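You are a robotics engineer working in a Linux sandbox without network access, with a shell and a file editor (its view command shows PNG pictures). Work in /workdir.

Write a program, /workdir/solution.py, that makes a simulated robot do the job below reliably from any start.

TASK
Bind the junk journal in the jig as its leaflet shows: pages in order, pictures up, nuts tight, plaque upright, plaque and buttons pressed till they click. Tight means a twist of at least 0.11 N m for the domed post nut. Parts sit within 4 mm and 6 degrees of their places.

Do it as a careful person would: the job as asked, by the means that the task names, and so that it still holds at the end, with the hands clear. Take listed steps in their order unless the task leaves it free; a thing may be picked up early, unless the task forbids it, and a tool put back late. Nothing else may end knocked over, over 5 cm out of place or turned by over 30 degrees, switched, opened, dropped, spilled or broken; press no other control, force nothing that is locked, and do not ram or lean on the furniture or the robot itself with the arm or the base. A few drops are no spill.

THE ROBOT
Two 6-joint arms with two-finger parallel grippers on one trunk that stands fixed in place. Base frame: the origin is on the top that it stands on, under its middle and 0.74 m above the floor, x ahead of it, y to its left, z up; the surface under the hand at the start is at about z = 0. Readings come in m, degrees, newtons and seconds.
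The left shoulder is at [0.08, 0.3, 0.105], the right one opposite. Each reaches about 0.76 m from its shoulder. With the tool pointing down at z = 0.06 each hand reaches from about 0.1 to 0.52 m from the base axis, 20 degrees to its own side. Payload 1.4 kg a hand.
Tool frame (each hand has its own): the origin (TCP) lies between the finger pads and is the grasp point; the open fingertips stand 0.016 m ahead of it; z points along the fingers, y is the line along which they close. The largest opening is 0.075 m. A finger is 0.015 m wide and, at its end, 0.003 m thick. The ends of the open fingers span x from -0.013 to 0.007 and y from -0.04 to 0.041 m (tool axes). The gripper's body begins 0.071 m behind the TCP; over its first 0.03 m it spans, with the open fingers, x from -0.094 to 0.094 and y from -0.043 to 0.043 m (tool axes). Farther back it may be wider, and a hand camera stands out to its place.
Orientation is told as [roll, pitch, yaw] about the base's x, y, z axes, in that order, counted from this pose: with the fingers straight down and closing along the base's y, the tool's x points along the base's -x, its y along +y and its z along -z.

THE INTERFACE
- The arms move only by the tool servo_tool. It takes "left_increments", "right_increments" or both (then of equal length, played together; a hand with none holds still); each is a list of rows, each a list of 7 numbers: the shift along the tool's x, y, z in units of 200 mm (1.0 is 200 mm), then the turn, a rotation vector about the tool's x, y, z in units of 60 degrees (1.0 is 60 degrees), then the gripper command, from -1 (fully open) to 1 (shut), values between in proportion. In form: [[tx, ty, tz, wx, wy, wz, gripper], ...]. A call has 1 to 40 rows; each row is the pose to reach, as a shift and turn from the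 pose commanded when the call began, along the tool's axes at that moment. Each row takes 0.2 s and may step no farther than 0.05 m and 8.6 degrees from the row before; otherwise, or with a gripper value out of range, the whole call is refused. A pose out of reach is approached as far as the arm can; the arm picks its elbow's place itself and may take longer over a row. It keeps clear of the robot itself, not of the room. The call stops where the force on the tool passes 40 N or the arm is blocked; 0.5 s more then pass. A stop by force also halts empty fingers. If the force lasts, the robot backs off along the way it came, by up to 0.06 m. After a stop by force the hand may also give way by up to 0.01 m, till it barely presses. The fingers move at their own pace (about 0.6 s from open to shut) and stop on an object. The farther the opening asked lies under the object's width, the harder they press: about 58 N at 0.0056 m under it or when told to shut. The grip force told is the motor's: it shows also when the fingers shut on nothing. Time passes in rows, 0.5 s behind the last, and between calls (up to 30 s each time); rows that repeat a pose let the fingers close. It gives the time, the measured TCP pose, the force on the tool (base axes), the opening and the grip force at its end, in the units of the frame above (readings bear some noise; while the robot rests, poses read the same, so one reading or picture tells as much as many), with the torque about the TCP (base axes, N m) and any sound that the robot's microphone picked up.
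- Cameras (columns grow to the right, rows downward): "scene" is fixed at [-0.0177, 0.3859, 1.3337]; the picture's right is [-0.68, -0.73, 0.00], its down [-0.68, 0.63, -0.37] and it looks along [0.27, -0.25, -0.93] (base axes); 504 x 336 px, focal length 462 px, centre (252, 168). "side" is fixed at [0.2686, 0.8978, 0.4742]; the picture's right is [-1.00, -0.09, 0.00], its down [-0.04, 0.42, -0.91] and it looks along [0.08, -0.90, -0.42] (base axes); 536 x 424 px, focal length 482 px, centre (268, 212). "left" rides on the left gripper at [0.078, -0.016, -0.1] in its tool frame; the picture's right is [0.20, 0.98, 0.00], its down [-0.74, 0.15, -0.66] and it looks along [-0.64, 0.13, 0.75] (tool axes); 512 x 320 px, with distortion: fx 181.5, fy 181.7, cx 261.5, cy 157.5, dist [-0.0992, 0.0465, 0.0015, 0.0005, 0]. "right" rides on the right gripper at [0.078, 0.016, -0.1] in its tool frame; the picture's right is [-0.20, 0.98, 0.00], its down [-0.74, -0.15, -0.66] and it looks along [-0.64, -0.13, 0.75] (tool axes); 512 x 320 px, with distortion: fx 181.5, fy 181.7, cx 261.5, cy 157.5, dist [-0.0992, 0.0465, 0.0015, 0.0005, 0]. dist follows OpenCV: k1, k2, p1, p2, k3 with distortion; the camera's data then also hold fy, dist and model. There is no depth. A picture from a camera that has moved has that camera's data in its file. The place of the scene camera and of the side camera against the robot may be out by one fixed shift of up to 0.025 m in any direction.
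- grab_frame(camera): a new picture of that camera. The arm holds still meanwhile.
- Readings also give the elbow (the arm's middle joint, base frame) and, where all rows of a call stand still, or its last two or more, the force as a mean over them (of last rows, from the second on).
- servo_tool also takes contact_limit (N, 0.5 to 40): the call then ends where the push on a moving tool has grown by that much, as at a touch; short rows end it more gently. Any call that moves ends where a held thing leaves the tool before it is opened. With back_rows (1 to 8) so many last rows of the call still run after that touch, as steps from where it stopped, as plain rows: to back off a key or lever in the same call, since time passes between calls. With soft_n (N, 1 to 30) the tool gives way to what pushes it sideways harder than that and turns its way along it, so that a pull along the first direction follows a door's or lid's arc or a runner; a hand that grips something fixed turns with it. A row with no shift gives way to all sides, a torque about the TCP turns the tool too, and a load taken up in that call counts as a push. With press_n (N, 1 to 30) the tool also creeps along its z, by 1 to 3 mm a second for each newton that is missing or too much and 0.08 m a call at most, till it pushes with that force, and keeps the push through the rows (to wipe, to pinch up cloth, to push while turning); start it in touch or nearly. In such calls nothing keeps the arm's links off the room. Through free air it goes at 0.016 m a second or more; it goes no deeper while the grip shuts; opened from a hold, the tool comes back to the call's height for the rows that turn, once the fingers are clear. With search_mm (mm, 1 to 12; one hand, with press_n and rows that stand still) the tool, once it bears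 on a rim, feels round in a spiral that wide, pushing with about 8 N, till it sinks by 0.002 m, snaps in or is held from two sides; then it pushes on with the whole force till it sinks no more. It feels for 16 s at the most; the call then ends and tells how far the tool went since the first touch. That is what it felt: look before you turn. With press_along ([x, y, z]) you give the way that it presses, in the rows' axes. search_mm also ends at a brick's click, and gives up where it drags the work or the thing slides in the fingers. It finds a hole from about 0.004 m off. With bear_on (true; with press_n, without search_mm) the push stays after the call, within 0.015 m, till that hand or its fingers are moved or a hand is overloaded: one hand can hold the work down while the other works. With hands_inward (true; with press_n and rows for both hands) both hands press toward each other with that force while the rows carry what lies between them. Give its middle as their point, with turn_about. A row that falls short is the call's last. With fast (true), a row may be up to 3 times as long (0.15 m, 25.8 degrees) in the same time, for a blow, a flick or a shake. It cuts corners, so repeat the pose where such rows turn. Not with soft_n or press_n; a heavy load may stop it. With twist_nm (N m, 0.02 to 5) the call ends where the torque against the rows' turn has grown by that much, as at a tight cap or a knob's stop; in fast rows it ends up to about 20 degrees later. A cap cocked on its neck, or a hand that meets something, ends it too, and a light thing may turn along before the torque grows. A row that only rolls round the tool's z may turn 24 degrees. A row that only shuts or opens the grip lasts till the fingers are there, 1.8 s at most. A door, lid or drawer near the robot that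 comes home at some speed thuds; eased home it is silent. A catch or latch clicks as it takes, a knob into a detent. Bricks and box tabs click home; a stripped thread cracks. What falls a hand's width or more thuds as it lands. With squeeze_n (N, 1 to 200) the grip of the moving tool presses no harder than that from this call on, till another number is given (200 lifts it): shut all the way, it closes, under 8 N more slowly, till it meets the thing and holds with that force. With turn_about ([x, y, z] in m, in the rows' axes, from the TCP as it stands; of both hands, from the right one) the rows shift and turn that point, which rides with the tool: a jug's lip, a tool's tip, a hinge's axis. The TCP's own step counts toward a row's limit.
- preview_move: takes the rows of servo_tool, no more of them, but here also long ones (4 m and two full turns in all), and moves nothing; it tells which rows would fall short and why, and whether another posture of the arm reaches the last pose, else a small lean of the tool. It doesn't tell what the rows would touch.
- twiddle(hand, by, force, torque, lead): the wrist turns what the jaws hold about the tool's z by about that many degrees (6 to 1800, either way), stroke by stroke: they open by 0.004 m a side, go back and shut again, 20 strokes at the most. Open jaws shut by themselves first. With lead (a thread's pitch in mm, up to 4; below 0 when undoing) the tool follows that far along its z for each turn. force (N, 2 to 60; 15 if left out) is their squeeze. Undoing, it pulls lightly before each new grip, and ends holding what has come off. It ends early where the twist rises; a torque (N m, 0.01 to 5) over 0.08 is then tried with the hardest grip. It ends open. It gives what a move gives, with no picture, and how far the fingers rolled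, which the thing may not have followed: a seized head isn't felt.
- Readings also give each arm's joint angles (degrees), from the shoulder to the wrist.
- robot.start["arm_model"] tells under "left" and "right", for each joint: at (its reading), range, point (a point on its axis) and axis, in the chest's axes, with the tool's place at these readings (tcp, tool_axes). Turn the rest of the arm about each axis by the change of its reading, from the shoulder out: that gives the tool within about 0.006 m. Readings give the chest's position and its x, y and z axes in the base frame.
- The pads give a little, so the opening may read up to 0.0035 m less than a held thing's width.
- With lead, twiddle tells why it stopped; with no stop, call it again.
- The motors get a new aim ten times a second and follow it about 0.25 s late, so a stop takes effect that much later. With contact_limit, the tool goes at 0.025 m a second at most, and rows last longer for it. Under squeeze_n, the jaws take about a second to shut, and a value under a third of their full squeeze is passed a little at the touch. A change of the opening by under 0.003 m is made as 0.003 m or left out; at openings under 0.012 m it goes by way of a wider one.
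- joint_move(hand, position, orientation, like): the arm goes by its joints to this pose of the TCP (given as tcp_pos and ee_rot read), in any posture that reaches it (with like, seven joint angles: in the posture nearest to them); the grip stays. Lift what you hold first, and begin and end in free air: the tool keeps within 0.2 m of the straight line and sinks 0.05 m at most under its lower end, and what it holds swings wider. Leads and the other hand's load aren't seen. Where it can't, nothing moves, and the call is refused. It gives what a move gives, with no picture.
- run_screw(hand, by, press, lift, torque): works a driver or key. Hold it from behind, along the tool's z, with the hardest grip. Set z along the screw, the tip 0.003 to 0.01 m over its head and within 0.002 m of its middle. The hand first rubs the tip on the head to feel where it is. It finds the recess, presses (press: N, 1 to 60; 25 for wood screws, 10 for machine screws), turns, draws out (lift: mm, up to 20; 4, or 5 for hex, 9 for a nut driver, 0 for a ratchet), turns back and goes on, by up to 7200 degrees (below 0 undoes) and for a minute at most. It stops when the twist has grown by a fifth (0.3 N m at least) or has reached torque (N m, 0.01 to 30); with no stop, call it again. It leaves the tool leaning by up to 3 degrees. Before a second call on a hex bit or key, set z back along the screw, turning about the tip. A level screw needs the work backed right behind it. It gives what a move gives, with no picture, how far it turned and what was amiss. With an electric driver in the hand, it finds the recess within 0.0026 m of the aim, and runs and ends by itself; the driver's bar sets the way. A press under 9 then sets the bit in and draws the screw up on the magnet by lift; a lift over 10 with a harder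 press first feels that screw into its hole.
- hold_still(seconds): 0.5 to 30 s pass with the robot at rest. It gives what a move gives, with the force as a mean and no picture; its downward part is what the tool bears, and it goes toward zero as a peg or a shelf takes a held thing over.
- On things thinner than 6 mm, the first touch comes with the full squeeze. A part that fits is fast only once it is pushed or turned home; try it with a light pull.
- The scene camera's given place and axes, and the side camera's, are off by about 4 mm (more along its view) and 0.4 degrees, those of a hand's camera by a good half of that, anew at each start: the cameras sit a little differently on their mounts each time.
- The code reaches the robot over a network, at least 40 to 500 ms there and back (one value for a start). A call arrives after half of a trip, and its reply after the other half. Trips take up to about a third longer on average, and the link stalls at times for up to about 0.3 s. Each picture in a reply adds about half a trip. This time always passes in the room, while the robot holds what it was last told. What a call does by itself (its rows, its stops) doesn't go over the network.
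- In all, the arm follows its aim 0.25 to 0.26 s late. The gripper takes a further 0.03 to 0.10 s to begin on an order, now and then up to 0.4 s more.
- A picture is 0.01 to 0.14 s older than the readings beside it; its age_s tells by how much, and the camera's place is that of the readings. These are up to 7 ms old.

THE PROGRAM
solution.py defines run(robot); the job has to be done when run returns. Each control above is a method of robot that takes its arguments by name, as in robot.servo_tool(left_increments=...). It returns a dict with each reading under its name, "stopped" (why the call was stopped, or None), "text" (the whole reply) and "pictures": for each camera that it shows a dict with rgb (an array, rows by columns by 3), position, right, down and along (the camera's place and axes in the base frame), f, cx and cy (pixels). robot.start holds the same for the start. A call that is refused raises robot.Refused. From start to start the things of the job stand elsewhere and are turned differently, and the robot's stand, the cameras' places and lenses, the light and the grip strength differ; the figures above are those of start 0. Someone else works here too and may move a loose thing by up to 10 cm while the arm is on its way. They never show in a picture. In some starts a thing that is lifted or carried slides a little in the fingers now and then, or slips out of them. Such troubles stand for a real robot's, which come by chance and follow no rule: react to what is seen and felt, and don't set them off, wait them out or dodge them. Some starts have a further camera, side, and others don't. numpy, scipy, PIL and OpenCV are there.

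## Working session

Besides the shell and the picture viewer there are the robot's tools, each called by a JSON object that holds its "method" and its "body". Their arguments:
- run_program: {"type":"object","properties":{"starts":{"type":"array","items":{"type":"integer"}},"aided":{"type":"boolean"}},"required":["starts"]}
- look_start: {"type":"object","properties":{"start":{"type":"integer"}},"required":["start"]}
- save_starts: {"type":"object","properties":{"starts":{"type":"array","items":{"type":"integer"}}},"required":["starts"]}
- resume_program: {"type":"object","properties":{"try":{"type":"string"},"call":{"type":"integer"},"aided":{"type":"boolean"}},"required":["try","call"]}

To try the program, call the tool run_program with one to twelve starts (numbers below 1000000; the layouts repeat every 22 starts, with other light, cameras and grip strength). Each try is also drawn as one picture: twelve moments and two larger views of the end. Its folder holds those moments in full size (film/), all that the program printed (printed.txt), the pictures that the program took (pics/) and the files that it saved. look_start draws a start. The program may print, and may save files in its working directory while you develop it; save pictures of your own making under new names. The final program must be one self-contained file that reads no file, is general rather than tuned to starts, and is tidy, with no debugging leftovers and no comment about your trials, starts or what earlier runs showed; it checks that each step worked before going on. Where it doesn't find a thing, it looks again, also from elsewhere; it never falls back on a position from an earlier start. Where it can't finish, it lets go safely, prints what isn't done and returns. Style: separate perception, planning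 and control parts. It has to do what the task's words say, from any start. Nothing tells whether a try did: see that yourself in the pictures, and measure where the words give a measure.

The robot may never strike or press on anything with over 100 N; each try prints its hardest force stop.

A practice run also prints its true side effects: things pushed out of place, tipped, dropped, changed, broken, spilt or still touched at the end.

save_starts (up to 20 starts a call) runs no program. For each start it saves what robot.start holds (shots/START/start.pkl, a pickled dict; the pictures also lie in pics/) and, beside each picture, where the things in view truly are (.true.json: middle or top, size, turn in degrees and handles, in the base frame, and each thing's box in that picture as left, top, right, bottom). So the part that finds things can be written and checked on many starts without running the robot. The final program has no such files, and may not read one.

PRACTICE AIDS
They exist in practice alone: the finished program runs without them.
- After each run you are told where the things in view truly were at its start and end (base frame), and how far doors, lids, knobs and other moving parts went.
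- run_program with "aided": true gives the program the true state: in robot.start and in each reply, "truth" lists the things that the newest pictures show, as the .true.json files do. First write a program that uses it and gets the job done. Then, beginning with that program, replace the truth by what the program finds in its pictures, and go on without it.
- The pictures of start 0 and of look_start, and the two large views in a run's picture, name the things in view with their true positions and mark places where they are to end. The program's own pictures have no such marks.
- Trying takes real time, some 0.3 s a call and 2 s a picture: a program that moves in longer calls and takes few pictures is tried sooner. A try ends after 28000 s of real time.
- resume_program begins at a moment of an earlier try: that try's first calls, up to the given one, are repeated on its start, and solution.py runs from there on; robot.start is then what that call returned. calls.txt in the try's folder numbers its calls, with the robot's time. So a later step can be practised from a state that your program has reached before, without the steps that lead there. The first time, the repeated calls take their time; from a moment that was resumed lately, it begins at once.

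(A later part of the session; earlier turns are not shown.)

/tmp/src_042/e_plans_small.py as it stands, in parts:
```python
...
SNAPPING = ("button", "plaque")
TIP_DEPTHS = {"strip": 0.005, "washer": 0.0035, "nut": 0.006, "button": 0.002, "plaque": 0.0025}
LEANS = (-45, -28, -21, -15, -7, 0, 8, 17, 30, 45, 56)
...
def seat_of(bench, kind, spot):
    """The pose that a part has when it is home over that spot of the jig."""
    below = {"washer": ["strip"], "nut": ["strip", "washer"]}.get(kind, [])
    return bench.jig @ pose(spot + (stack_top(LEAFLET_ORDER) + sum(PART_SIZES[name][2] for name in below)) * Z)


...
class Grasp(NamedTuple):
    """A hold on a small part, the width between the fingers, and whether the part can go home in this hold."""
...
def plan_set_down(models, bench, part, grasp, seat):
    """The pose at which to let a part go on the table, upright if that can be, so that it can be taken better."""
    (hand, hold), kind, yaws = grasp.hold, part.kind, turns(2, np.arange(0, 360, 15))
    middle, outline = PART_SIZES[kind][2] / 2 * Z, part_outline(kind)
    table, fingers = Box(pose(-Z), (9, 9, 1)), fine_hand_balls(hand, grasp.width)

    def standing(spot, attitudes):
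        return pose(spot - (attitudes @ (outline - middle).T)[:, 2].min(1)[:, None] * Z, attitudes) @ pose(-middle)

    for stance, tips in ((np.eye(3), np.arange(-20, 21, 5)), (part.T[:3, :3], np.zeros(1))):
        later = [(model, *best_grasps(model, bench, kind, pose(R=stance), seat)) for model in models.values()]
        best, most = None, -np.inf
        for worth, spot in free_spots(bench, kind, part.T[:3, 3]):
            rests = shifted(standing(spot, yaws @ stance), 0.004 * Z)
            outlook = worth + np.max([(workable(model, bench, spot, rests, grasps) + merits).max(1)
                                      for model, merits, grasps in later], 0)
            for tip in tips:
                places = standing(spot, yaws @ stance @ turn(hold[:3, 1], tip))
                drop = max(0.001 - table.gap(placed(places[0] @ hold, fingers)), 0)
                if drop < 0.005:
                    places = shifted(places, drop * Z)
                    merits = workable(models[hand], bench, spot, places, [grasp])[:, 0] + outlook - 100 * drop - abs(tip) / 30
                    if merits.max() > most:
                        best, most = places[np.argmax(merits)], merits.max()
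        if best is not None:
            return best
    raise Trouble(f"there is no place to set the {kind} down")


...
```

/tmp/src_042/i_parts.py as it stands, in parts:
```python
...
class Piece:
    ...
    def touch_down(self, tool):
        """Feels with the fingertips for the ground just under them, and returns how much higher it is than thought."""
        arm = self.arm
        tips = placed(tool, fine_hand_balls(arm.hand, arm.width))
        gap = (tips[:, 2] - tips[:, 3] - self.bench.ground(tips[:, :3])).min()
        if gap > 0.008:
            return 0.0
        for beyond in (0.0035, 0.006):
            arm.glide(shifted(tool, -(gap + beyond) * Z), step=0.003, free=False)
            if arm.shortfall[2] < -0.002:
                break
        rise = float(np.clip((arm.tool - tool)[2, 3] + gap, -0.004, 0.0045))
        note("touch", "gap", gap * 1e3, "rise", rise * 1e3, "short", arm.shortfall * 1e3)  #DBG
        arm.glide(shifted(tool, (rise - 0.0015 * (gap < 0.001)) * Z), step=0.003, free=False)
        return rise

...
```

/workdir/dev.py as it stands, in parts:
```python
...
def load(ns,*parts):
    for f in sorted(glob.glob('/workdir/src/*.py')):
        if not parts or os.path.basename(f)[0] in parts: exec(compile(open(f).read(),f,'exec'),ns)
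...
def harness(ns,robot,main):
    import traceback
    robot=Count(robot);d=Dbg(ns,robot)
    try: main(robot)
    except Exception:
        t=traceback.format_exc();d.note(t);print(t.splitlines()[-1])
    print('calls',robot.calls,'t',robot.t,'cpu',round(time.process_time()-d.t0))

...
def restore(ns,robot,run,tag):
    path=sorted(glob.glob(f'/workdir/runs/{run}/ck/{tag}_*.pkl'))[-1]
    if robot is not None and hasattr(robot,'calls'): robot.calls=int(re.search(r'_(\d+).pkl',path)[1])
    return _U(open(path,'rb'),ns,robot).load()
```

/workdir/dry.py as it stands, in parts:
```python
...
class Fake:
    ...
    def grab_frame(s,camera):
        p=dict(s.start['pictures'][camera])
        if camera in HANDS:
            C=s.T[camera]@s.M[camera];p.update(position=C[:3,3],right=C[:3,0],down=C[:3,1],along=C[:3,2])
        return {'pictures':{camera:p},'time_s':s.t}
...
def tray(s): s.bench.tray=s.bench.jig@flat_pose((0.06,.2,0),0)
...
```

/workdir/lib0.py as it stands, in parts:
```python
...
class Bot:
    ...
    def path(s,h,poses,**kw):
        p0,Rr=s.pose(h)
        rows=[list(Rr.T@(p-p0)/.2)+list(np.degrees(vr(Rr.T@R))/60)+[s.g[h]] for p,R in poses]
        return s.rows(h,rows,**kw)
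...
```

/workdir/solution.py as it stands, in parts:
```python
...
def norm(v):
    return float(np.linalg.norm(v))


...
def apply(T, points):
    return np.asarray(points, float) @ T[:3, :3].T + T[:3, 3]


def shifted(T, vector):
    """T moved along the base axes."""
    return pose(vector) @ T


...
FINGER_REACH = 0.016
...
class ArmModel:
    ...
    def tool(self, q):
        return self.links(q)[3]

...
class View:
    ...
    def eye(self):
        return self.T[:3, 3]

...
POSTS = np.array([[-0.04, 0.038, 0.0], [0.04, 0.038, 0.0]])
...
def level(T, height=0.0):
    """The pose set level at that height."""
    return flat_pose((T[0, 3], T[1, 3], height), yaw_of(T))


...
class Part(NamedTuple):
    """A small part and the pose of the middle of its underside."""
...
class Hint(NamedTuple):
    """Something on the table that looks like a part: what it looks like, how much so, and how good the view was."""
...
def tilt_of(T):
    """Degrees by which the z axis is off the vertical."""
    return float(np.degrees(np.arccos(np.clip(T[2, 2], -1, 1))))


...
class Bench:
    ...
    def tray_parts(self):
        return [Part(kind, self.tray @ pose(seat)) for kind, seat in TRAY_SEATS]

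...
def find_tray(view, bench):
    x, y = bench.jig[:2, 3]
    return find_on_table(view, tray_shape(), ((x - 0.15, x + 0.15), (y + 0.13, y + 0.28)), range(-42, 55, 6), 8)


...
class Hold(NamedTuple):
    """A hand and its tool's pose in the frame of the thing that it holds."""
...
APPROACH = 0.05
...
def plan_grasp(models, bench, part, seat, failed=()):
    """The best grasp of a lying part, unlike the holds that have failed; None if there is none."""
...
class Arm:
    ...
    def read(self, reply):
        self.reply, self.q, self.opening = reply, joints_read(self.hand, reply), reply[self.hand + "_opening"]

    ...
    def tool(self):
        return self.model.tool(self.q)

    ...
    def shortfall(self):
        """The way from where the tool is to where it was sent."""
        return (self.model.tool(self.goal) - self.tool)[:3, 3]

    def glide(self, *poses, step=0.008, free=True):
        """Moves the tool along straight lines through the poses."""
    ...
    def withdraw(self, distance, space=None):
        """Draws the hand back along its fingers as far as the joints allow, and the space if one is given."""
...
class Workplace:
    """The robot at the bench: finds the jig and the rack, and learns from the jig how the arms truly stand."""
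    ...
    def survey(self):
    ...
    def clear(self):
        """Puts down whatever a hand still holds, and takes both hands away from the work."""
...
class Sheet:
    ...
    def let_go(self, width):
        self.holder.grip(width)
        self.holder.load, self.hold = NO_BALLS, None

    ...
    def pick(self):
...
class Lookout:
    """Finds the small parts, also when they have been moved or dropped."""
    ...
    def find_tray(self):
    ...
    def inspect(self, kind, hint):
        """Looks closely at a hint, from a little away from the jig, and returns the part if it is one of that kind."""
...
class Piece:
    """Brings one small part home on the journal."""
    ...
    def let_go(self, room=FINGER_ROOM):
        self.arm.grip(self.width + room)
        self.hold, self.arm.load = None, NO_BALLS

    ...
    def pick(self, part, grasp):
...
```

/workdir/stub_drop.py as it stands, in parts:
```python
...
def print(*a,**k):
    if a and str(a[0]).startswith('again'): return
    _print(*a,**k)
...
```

```bash
cd /workdir
cat > stub_depth.py <<'E'
import os;os.environ['OPENBLAS_NUM_THREADS']='1'
import sys;sys.path.insert(0,'/workdir')
import dev
DEV={'keep':0}
dev.load(globals());cv2.setNumThreads(1)
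def washers(robot,arm):
    r=robot.grab_frame(camera=arm.hand);t=r['truth'];t=t['things'] if isinstance(t,dict) else t
    w=[x for x in t if 'washer' in x['name']]
    return min(w,key=lambda x:norm(np.array(x['centre'][:2])-arm.tool[:2,3]))
def main(robot):
    pl=Workplace(robot);pl.survey()
    lo=Lookout(pl);lo.find_tray();b=pl.bench
    for k in (1,2):
        p=Piece(pl,lo,'washer',POSTS[k-1]);p.seat=shifted(p.seat,0*Z)
        seat=b.tray_parts()[k]
        part=lo.inspect('washer',Hint('brass',5,level(seat.T,0.025),9))
        g=plan_grasp(pl.rig.models,b,part,p.seat);rises=[]
        td=p.touch_down
        p.touch_down=lambda tool:(rises.append(td(tool)),rises[-1])[1]
        p.pick(part,g);arm=p.arm
        believed=-apply(p.hold,FINGER_REACH*Z)[2]
        at=shifted(part.T,b.tray[:3,1]*0.028)@p.hold
        arm.glide(shifted(at,0.02*Z))
        arm.glide(shifted(at,0.004*Z),step=0.004,free=False)
        w0=washers(robot,arm);z0=apply(arm.tool,FINGER_REACH*Z)[2]
        low=shifted(at,(0.008-0.005-apply(at,FINGER_REACH*Z)[2])*Z)
        arm.glide(low,step=0.003,free=False)
        if arm.shortfall[2]>-0.002: arm.glide(shifted(low,-0.003*Z),step=0.003,free=False)
        w=washers(robot,arm);z1=apply(arm.tool,FINGER_REACH*Z)[2]
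        true=w['centre'][2]-0.001-0.008
        print(arm.hand[0],'rise %.1f believed %.1f TRUE %.0f tilt %s | free tip err %.1f, touching reads %.1f short %.1f'%(rises[0]*1e3,believed*1e3,true*1e3,w['tilt'],(z0-(w0['centre'][2]-0.001-true))*1e3,(z1-0.008)*1e3,arm.shortfall[2]*1e3))
        p.let_go();arm.withdraw(APPROACH)
    pl.clear()
def run(robot): dev.harness(globals(),robot,main)
E
cp stub_depth.py solution.py
```

```text
(no output)
```

{"method": "run_program", "body": {"starts": [139,138,133,123,120,137,141,124], "aided": true}}

```text
start 139: the program ran to its end; ended at 188 s after 87 calls; force stops 0; side effects: none; picture: runs/044_start139/film.png
truly, at the start (base frame, m): blue card page middle [0.343, -0.487, 0.098], turned -80.0 degrees; ledger page middle [0.192, -0.514, 0.074], turned -80.0 degrees; red card page middle [0.419, -0.474, 0.11], turned -80.0 degrees; green card page middle [0.293, -0.496, 0.09], turned -80.0 degrees; ledger page middle [0.218, -0.509, 0.078], turned -80.0 degrees; pink card page middle [0.393, -0.478, 0.106], turned -80.0 degrees; ledger page middle [0.243, -0.505, 0.082], turned -80.0 degrees; yellow card page middle [0.318, -0.492, 0.094], turned -80.0 degrees; purple card page middle [0.368, -0.483, 0.102], turned -80.0 degrees; ledger page middle [0.268, -0.5, 0.086], turned -80.0 degrees; front cover middle [0.443, -0.47, 0.117], turned -80.0 degrees; spine strip middle [0.397, -0.051, 0.018], turned -96.0 degrees; brass washer middle [0.429, -0.135, 0.018], turned 84.0 degrees; brass washer middle [0.384, -0.13, 0.018], turned 84.0 degrees; domed post nut middle [0.464, -0.345, 0.009], turned -11.0 degrees; snap button middle [0.177, -0.286, 0.004], turned -16.0 degrees
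truly, at the end (base frame, m): blue card page middle [0.343, -0.487, 0.098], turned -80.0 degrees; ledger page middle [0.192, -0.514, 0.074], turned -80.0 degrees; red card page middle [0.419, -0.474, 0.11], turned -80.0 degrees; green card page middle [0.293, -0.496, 0.09], turned -80.0 degrees; ledger page middle [0.218, -0.509, 0.078], turned -80.0 degrees; pink card page middle [0.393, -0.478, 0.106], turned -80.0 degrees; ledger page middle [0.243, -0.505, 0.082], turned -80.0 degrees; yellow card page middle [0.318, -0.492, 0.094], turned -80.0 degrees; purple card page middle [0.368, -0.483, 0.102], turned -80.0 degrees; ledger page middle [0.268, -0.5, 0.086], turned -80.0 degrees; front cover middle [0.443, -0.47, 0.117], turned -80.0 degrees; spine strip middle [0.398, -0.05, 0.018], turned -96.0 degrees; brass washer middle [0.432, -0.106, 0.009], turned 81.0 degrees; brass washer middle [0.387, -0.103, 0.009], turned 84.0 degrees; domed post nut middle [0.464, -0.345, 0.009], turned -11.0 degrees; snap button middle [0.177, -0.286, 0.004], turned -16.0 degrees
r rise 2.0 believed 4.4 TRUE 5 tilt 0 | free tip err 1.8, touching reads 2.2 short -7.2
r rise 1.8 believed 3.4 TRUE 4 tilt 1 | free tip err 2.2, touching reads 1.4 short -6.4
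calls 87 t 187.6 cpu 28

start 138: the program ran to its end; ended at 226 s after 86 calls; force stops 0; side effects: none; picture: runs/044_start138/film.png
truly, at the start (base frame, m): blue card page middle [0.283, -0.532, 0.098], turned -68.0 degrees; ledger page middle [0.141, -0.589, 0.074], turned -68.0 degrees; red card page middle [0.354, -0.503, 0.11], turned -68.0 degrees; green card page middle [0.236, -0.551, 0.09], turned -68.0 degrees; ledger page middle [0.165, -0.579, 0.078], turned -68.0 degrees; pink card page middle [0.33, -0.512, 0.106], turned -68.0 degrees; ledger page middle [0.188, -0.57, 0.082], turned -68.0 degrees; yellow card page middle [0.259, -0.541, 0.094], turned -68.0 degrees; purple card page middle [0.307, -0.522, 0.102], turned -68.0 degrees; ledger page middle [0.212, -0.56, 0.086], turned -68.0 degrees; front cover middle [0.377, -0.494, 0.117], turned -68.0 degrees; spine strip middle [0.42, -0.019, 0.018], turned -91.0 degrees; brass washer middle [0.459, -0.1, 0.018], turned 89.0 degrees; brass washer middle [0.414, -0.099, 0.018], turned 89.0 degrees; domed post nut middle [0.332, -0.171, 0.009], turned -166.0 degrees; snap button middle [0.263, -0.406, 0.004], turned -62.0 degrees
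truly, at the end (base frame, m): blue card page middle [0.283, -0.532, 0.098], turned -68.0 degrees; ledger page middle [0.141, -0.589, 0.074], turned -68.0 degrees; red card page middle [0.354, -0.503, 0.11], turned -68.0 degrees; green card page middle [0.236, -0.551, 0.09], turned -68.0 degrees; ledger page middle [0.165, -0.579, 0.078], turned -68.0 degrees; pink card page middle [0.33, -0.512, 0.106], turned -68.0 degrees; ledger page middle [0.188, -0.57, 0.082], turned -68.0 degrees; yellow card page middle [0.259, -0.541, 0.094], turned -68.0 degrees; purple card page middle [0.307, -0.522, 0.102], turned -68.0 degrees; ledger page middle [0.212, -0.56, 0.086], turned -68.0 degrees; front cover middle [0.377, -0.494, 0.117], turned -68.0 degrees; spine strip middle [0.421, -0.019, 0.018], turned -91.0 degrees; brass washer middle [0.462, -0.073, 0.009], turned 99.0 degrees; brass washer middle [0.415, -0.072, 0.009], turned 80.0 degrees; domed post nut middle [0.332, -0.171, 0.009], turned -166.0 degrees; snap button middle [0.263, -0.406, 0.004], turned -62.0 degrees
r rise 1.5 believed 2.7 TRUE 4 tilt 0 | free tip err 3.1, touching reads 2.2 short -7.2
r rise 1.3 believed 2.3 TRUE 3 tilt 0 | free tip err 1.8, touching reads 1.2 short -6.2
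calls 86 t 225.5 cpu 28

start 133: the program ran to its end; ended at 224 s after 85 calls; force stops 0; side effects: none; picture: runs/044_start133/film.png
truly, at the start (base frame, m): blue card page middle [0.373, -0.212, 0.098], turned -83.0 degrees; ledger page middle [0.222, -0.233, 0.074], turned -83.0 degrees; red card page middle [0.449, -0.203, 0.11], turned -83.0 degrees; green card page middle [0.323, -0.218, 0.09], turned -83.0 degrees; ledger page middle [0.247, -0.228, 0.078], turned -83.0 degrees; pink card page middle [0.424, -0.206, 0.106], turned -83.0 degrees; ledger page middle [0.267, -0.225, 0.082], turned -83.0 degrees; yellow card page middle [0.348, -0.214, 0.094], turned -83.0 degrees; purple card page middle [0.399, -0.209, 0.102], turned -83.0 degrees; ledger page middle [0.298, -0.224, 0.086], turned -83.0 degrees; front cover middle [0.467, -0.198, 0.117], turned -82.0 degrees; spine strip middle [0.31, 0.275, 0.018], turned -90.0 degrees; brass washer middle [0.35, 0.195, 0.018], turned 90.0 degrees; brass washer middle [0.305, 0.195, 0.018], turned 90.0 degrees; domed post nut middle [0.389, 0.128, 0.009], turned 15.0 degrees; snap button middle [0.091, 0.093, 0.004], turned -178.0 degrees
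truly, at the end (base frame, m): blue card page middle [0.373, -0.212, 0.098], turned -83.0 degrees; ledger page middle [0.222, -0.233, 0.074], turned -83.0 degrees; red card page middle [0.449, -0.203, 0.11], turned -83.0 degrees; green card page middle [0.323, -0.218, 0.09], turned -83.0 degrees; ledger page middle [0.247, -0.228, 0.078], turned -83.0 degrees; pink card page middle [0.424, -0.206, 0.106], turned -83.0 degrees; ledger page middle [0.267, -0.225, 0.082], turned -83.0 degrees; yellow card page middle [0.348, -0.214, 0.094], turned -83.0 degrees; purple card page middle [0.399, -0.209, 0.102], turned -83.0 degrees; ledger page middle [0.298, -0.224, 0.086], turned -83.0 degrees; front cover middle [0.467, -0.198, 0.117], turned -82.0 degrees; spine strip middle [0.311, 0.275, 0.018], turned -90.0 degrees; brass washer middle [0.349, 0.224, 0.009], turned 90.0 degrees; brass washer middle [0.304, 0.225, 0.009], turned 90.0 degrees; domed post nut middle [0.389, 0.128, 0.009], turned 15.0 degrees; snap button middle [0.091, 0.093, 0.004], turned -178.0 degrees
l rise 1.1 believed 3.8 TRUE 4 tilt 0 | free tip err 0.9, touching reads 1.2 short -6.2
l rise 0.9 believed 2.4 TRUE 3 tilt 0 | free tip err 0.9, touching reads 0.8 short -5.8
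calls 85 t 223.7 cpu 31

start 123: the program ran to its end; ended at 213 s after 87 calls; force stops 0; side effects: none; picture: runs/044_start123/film.png
truly, at the start (base frame, m): blue card page middle [0.294, -0.16, 0.098], turned -85.0 degrees; ledger page middle [0.142, -0.172, 0.074], turned -85.0 degrees; red card page middle [0.37, -0.154, 0.11], turned -85.0 degrees; green card page middle [0.243, -0.164, 0.09], turned -85.0 degrees; ledger page middle [0.167, -0.17, 0.078], turned -85.0 degrees; pink card page middle [0.345, -0.156, 0.106], turned -85.0 degrees; ledger page middle [0.192, -0.168, 0.082], turned -85.0 degrees; yellow card page middle [0.269, -0.162, 0.094], turned -85.0 degrees; purple card page middle [0.319, -0.158, 0.102], turned -85.0 degrees; ledger page middle [0.218, -0.166, 0.086], turned -85.0 degrees; front cover middle [0.395, -0.152, 0.117], turned -85.0 degrees; spine strip middle [0.346, 0.291, 0.018], turned -77.0 degrees; brass washer middle [0.403, 0.223, 0.018], turned 103.0 degrees; brass washer middle [0.359, 0.212, 0.018], turned 103.0 degrees; domed post nut middle [0.466, 0.06, 0.009], turned -151.0 degrees; snap button middle [0.422, 0.248, 0.012], turned -52.0 degrees
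truly, at the end (base frame, m): blue card page middle [0.294, -0.16, 0.098], turned -85.0 degrees; ledger page middle [0.142, -0.172, 0.074], turned -85.0 degrees; red card page middle [0.37, -0.154, 0.11], turned -85.0 degrees; green card page middle [0.243, -0.164, 0.09], turned -85.0 degrees; ledger page middle [0.167, -0.17, 0.078], turned -85.0 degrees; pink card page middle [0.345, -0.156, 0.106], turned -85.0 degrees; ledger page middle [0.192, -0.168, 0.082], turned -85.0 degrees; yellow card page middle [0.269, -0.162, 0.094], turned -85.0 degrees; purple card page middle [0.319, -0.158, 0.102], turned -85.0 degrees; ledger page middle [0.218, -0.166, 0.086], turned -85.0 degrees; front cover middle [0.395, -0.152, 0.117], turned -85.0 degrees; spine strip middle [0.348, 0.292, 0.018], turned -77.0 degrees; brass washer middle [0.397, 0.251, 0.009], turned 104.0 degrees; brass washer middle [0.353, 0.239, 0.009], turned 104.0 degrees; domed post nut middle [0.466, 0.06, 0.009], turned -151.0 degrees; snap button middle [0.426, 0.248, 0.012], turned -52.0 degrees
l rise 0.6 believed 1.9 TRUE 3 tilt 0 | free tip err 0.4, touching reads 0.5 short -5.5
l rise 0.4 believed 3.4 TRUE 4 tilt 0 | free tip err 0.1, touching reads 0.3 short -5.3
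calls 87 t 213.3 cpu 28

start 120: the program ran to its end; ended at 187 s after 85 calls; force stops 0; side effects: none; picture: runs/044_start120/film.png
truly, at the start (base frame, m): blue card page middle [0.335, -0.074, 0.098], turned -67.0 degrees; ledger page middle [0.194, -0.133, 0.074], turned -67.0 degrees; red card page middle [0.405, -0.044, 0.11], turned -67.0 degrees; green card page middle [0.288, -0.093, 0.09], turned -67.0 degrees; ledger page middle [0.217, -0.123, 0.078], turned -67.0 degrees; pink card page middle [0.382, -0.054, 0.106], turned -67.0 degrees; ledger page middle [0.241, -0.113, 0.082], turned -67.0 degrees; yellow card page middle [0.311, -0.083, 0.094], turned -67.0 degrees; purple card page middle [0.358, -0.064, 0.102], turned -67.0 degrees; ledger page middle [0.264, -0.103, 0.086], turned -67.0 degrees; front cover middle [0.428, -0.035, 0.117], turned -67.0 degrees; spine strip middle [0.368, 0.292, 0.018], turned -95.0 degrees; brass washer middle [0.401, 0.209, 0.018], turned 85.0 degrees; brass washer middle [0.356, 0.213, 0.018], turned 85.0 degrees; domed post nut middle [0.442, 0.387, 0.009], turned -137.0 degrees; snap button middle [0.158, 0.3, 0.004], turned -112.0 degrees
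truly, at the end (base frame, m): blue card page middle [0.335, -0.074, 0.098], turned -67.0 degrees; ledger page middle [0.194, -0.133, 0.074], turned -67.0 degrees; red card page middle [0.405, -0.044, 0.11], turned -67.0 degrees; green card page middle [0.288, -0.093, 0.09], turned -67.0 degrees; ledger page middle [0.217, -0.123, 0.078], turned -67.0 degrees; pink card page middle [0.382, -0.054, 0.106], turned -67.0 degrees; ledger page middle [0.241, -0.113, 0.082], turned -67.0 degrees; yellow card page middle [0.311, -0.083, 0.094], turned -67.0 degrees; purple card page middle [0.358, -0.064, 0.102], turned -67.0 degrees; ledger page middle [0.264, -0.103, 0.086], turned -67.0 degrees; front cover middle [0.428, -0.035, 0.117], turned -67.0 degrees; spine strip middle [0.367, 0.293, 0.018], turned -95.0 degrees; brass washer middle [0.404, 0.239, 0.009], turned 84.0 degrees; brass washer middle [0.356, 0.241, 0.009], turned 85.0 degrees; domed post nut middle [0.442, 0.387, 0.009], turned -137.0 degrees; snap button middle [0.158, 0.3, 0.004], turned -112.0 degrees
l rise -0.6 believed 3.9 TRUE 3 tilt 0 | free tip err -0.7, touching reads -0.7 short -4.3
l rise -0.7 believed 3.1 TRUE 3 tilt 0 | free tip err -0.6, touching reads -0.5 short -4.5
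calls 85 t 186.5 cpu 28

start 137: the program ran to its end; ended at 205 s after 87 calls; force stops 0; side effects: none; picture: runs/044_start137/film.png
truly, at the start (base frame, m): blue card page middle [0.321, -0.106, 0.098], turned -70.0 degrees; ledger page middle [0.178, -0.159, 0.074], turned -70.0 degrees; red card page middle [0.393, -0.08, 0.11], turned -70.0 degrees; green card page middle [0.274, -0.124, 0.09], turned -70.0 degrees; ledger page middle [0.202, -0.15, 0.078], turned -70.0 degrees; pink card page middle [0.369, -0.089, 0.106], turned -70.0 degrees; ledger page middle [0.226, -0.142, 0.082], turned -70.0 degrees; yellow card page middle [0.297, -0.115, 0.094], turned -70.0 degrees; purple card page middle [0.345, -0.097, 0.102], turned -70.0 degrees; ledger page middle [0.25, -0.133, 0.086], turned -70.0 degrees; front cover middle [0.416, -0.071, 0.117], turned -70.0 degrees; spine strip middle [0.364, 0.358, 0.018], turned -98.0 degrees; brass washer middle [0.393, 0.273, 0.018], turned 82.0 degrees; brass washer middle [0.349, 0.279, 0.018], turned 82.0 degrees; domed post nut middle [0.357, 0.24, 0.017], turned 151.0 degrees; snap button middle [0.351, 0.038, 0.004], turned 168.0 degrees
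truly, at the end (base frame, m): blue card page middle [0.321, -0.106, 0.098], turned -70.0 degrees; ledger page middle [0.178, -0.159, 0.074], turned -70.0 degrees; red card page middle [0.393, -0.08, 0.11], turned -70.0 degrees; green card page middle [0.274, -0.124, 0.09], turned -70.0 degrees; ledger page middle [0.202, -0.15, 0.078], turned -70.0 degrees; pink card page middle [0.369, -0.089, 0.106], turned -70.0 degrees; ledger page middle [0.226, -0.142, 0.082], turned -70.0 degrees; yellow card page middle [0.297, -0.115, 0.094], turned -70.0 degrees; purple card page middle [0.345, -0.097, 0.102], turned -70.0 degrees; ledger page middle [0.25, -0.133, 0.086], turned -70.0 degrees; front cover middle [0.416, -0.071, 0.117], turned -70.0 degrees; spine strip middle [0.366, 0.358, 0.018], turned -97.0 degrees; brass washer middle [0.399, 0.3, 0.009], turned 79.0 degrees; brass washer middle [0.354, 0.305, 0.009], turned 66.0 degrees; domed post nut middle [0.36, 0.239, 0.017], turned 152.0 degrees; snap button middle [0.351, 0.038, 0.004], turned 168.0 degrees
l rise 0.6 believed 2.9 TRUE 4 tilt 1 | free tip err 1.0, touching reads 0.8 short -5.8
l rise 0.4 believed 2.2 TRUE 2 tilt 0 | free tip err 1.0, touching reads 0.3 short -5.3
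calls 87 t 204.7 cpu 27

start 141: the program ran to its end; ended at 175 s after 86 calls; force stops 0; side effects: none; picture: runs/044_start141/film.png
truly, at the start (base frame, m): blue card page middle [0.365, -0.1, 0.098], turned -109.0 degrees; ledger page middle [0.22, -0.05, 0.074], turned -109.0 degrees; red card page middle [0.437, -0.125, 0.11], turned -109.0 degrees; green card page middle [0.317, -0.084, 0.09], turned -109.0 degrees; ledger page middle [0.244, -0.059, 0.078], turned -109.0 degrees; pink card page middle [0.413, -0.117, 0.106], turned -109.0 degrees; ledger page middle [0.269, -0.067, 0.082], turned -109.0 degrees; yellow card page middle [0.341, -0.092, 0.094], turned -109.0 degrees; purple card page middle [0.389, -0.108, 0.102], turned -109.0 degrees; ledger page middle [0.293, -0.075, 0.086], turned -109.0 degrees; front cover middle [0.46, -0.133, 0.117], turned -109.0 degrees; spine strip middle [0.41, 0.375, 0.018], turned -90.0 degrees; brass washer middle [0.45, 0.295, 0.018], turned 90.0 degrees; brass washer middle [0.405, 0.295, 0.018], turned 90.0 degrees; domed post nut middle [0.148, 0.162, 0.009], turned -121.0 degrees; snap button middle [0.168, 0.116, 0.004], turned -74.0 degrees
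truly, at the end (base frame, m): blue card page middle [0.365, -0.1, 0.098], turned -109.0 degrees; ledger page middle [0.22, -0.05, 0.074], turned -109.0 degrees; red card page middle [0.437, -0.125, 0.11], turned -109.0 degrees; green card page middle [0.317, -0.084, 0.09], turned -109.0 degrees; ledger page middle [0.244, -0.059, 0.078], turned -109.0 degrees; pink card page middle [0.413, -0.117, 0.106], turned -109.0 degrees; ledger page middle [0.269, -0.067, 0.082], turned -109.0 degrees; yellow card page middle [0.341, -0.092, 0.094], turned -109.0 degrees; purple card page middle [0.389, -0.108, 0.102], turned -109.0 degrees; ledger page middle [0.293, -0.075, 0.086], turned -109.0 degrees; front cover middle [0.46, -0.133, 0.117], turned -109.0 degrees; spine strip middle [0.415, 0.376, 0.018], turned -90.0 degrees; brass washer middle [0.456, 0.325, 0.009], turned 90.0 degrees; brass washer middle [0.409, 0.323, 0.009], turned 89.0 degrees; domed post nut middle [0.148, 0.162, 0.009], turned -121.0 degrees; snap button middle [0.168, 0.116, 0.004], turned -74.0 degrees
l rise 0.1 believed 2.9 TRUE 4 tilt 0 | free tip err 1.1, touching reads 0.1 short -5.1
l rise -0.2 believed 0.7 TRUE 2 tilt 0 | free tip err 0.8, touching reads -0.2 short -4.8
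calls 86 t 175.3 cpu 27

start 124: the program ran to its end; ended at 218 s after 87 calls; force stops 0; side effects: none; picture: runs/044_start124/film.png
truly, at the start (base frame, m): blue card page middle [0.367, -0.414, 0.098], turned -73.0 degrees; ledger page middle [0.221, -0.459, 0.074], turned -73.0 degrees; red card page middle [0.44, -0.392, 0.11], turned -73.0 degrees; green card page middle [0.319, -0.429, 0.09], turned -73.0 degrees; ledger page middle [0.245, -0.452, 0.078], turned -73.0 degrees; pink card page middle [0.416, -0.399, 0.106], turned -73.0 degrees; ledger page middle [0.27, -0.444, 0.082], turned -73.0 degrees; yellow card page middle [0.343, -0.422, 0.094], turned -73.0 degrees; purple card page middle [0.392, -0.407, 0.102], turned -73.0 degrees; ledger page middle [0.294, -0.437, 0.086], turned -73.0 degrees; front cover middle [0.464, -0.385, 0.117], turned -73.0 degrees; spine strip middle [0.258, 0.094, 0.018], turned -56.0 degrees; brass washer middle [0.336, 0.05, 0.018], turned 124.0 degrees; brass washer middle [0.298, 0.025, 0.018], turned 124.0 degrees; domed post nut middle [0.129, -0.21, 0.009], turned 37.0 degrees; snap button middle [0.456, -0.126, 0.004], turned 120.0 degrees
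truly, at the end (base frame, m): blue card page middle [0.367, -0.414, 0.098], turned -73.0 degrees; ledger page middle [0.221, -0.459, 0.074], turned -73.0 degrees; red card page middle [0.44, -0.392, 0.11], turned -73.0 degrees; green card page middle [0.319, -0.429, 0.09], turned -73.0 degrees; ledger page middle [0.245, -0.452, 0.078], turned -73.0 degrees; pink card page middle [0.416, -0.399, 0.106], turned -73.0 degrees; ledger page middle [0.27, -0.444, 0.082], turned -73.0 degrees; yellow card page middle [0.343, -0.422, 0.094], turned -73.0 degrees; purple card page middle [0.392, -0.407, 0.102], turned -73.0 degrees; ledger page middle [0.294, -0.437, 0.086], turned -73.0 degrees; front cover middle [0.464, -0.385, 0.117], turned -73.0 degrees; spine strip middle [0.257, 0.095, 0.018], turned -56.0 degrees; brass washer middle [0.322, 0.074, 0.009], turned 112.0 degrees; brass washer middle [0.284, 0.047, 0.009], turned 124.0 degrees; domed post nut middle [0.129, -0.21, 0.009], turned 37.0 degrees; snap button middle [0.456, -0.126, 0.004], turned 120.0 degrees
r rise 1.1 believed 2.7 TRUE 4 tilt 1 | free tip err 3.1, touching reads 2.3 short -7.2
r rise 0.7 believed 3.9 TRUE 4 tilt 0 | free tip err 1.8, touching reads 1.6 short -6.6
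calls 87 t 217.5 cpu 29
```

```bash
cd /workdir && cp /tmp/solution_042.py solution.py && cat ed.py && python - <<'E'
def rep(f,a,b):
    s=open(f).read();assert s.count(a)==1,(f,a,s.count(a));open(f,'w').write(s.replace(a,b))
rep('src/e_plans_small.py','"washer": 0.0035, "nut"','"washer": 0.0025, "nut"')
rep('src/e_plans_small.py','''    for stance, tips in ((np.eye(3), np.arange(-20, 21, 5)), (part.T[:3, :3], np.zeros(1))):
''','''    upright, as_it_lay = (np.eye(3), np.arange(-20, 21, 5)), (part.T[:3, :3], np.zeros(1))
    for highest, (stance, tips) in itertools.product((0.005, 0.012), (upright, as_it_lay)):
''')
rep('src/e_plans_small.py','if drop < 0.005:','if drop < highest:')
rep('src/i_parts.py','if gap > 0.008:','if gap > 0.0095:')
rep('src/i_parts.py','''        arm.glide(shifted(tool, (rise - 0.0015 * (gap < 0.001)) * Z), step=0.003, free=False)
''','''        tool = shifted(tool, (rise - 0.0015 * (gap < 0.001)) * Z)
        arm.glide(tool, step=0.003, free=False)
        if gap > 0.005 and arm.shortfall[2] > 0.001:
            arm.glide(shifted(tool, (arm.shortfall[2] - 0.0004) * Z), free=False)
''')
E
cat > t89.py <<'E'
import dev,time
DEV={};dev.load(globals());note=show=show_view=lambda *a:None
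lo=dev.restore(globals(),None,'039_start95','p1');b=lo.bench;models=lo.place.rig.models
seat=seat_of(b,'washer',POSTS[0]);part=b.tray_parts()[1]
g=plan_grasp(models,b,part,seat);print(g.hold.hand,g.final,apply(g.hold.T,FINGER_REACH*Z))
for deeper in (0,0.002,0.004,0.006):
    t=time.time();h=shifted(g.hold.T,-deeper*Z)
    T=plan_set_down(models,b,part,Grasp(Hold(g.hold.hand,h),g.width,False),seat);print(deeper,T[:3,3],tilt_of(T),round(time.time()-t,1))
T=level(T);g=plan_grasp(models,b,Part('washer',T),seat);print(g.hold.hand,g.final,apply(g.hold.T,FINGER_REACH*Z))
E
python t89.py
```

```text
import re
def sub(path,old,new,count=1):
    path='/workdir/src/'+path
    s=open(path).read();assert s.count(old)==count,(path,old[:60],s.count(old))
    open(path,'w').write(s.replace(old,new))
def swap(path,head,new):
    """replace a top-level function or a method that starts with `head`"""
    path='/workdir/src/'+path
    s=open(path).read();assert s.count(head)==1,(head,s.count(head));i=s.index(head);ind=len(head)-len(head.lstrip())
    m=re.compile(r'\n\n(?=\n\S)' if ind==0 else r'\n(?=\n    [a-z@])|\n(?=\n\n\S)|\n\Z').search(s,i)
    end=m.start() if m else len(s.rstrip('\n'))
    open(path,'w').write(s[:i]+new.strip('\n')+s[end:])
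right True [ 0.      0.     -0.0015]
0 [ 0.326  -0.3709  0.0025] 0.0 5.3
0.002 [ 0.326  -0.3709  0.0045] 0.0 5.2
0.004 [ 0.326  -0.3709  0.0065] 0.0 13.2
0.006 [ 0.326  -0.3709  0.0085] 0.0 12.9
right True [0.     0.     0.0005]
```

```bash
cd /workdir && cp stub_depth.py solution.py
```

```text
(no output)
```

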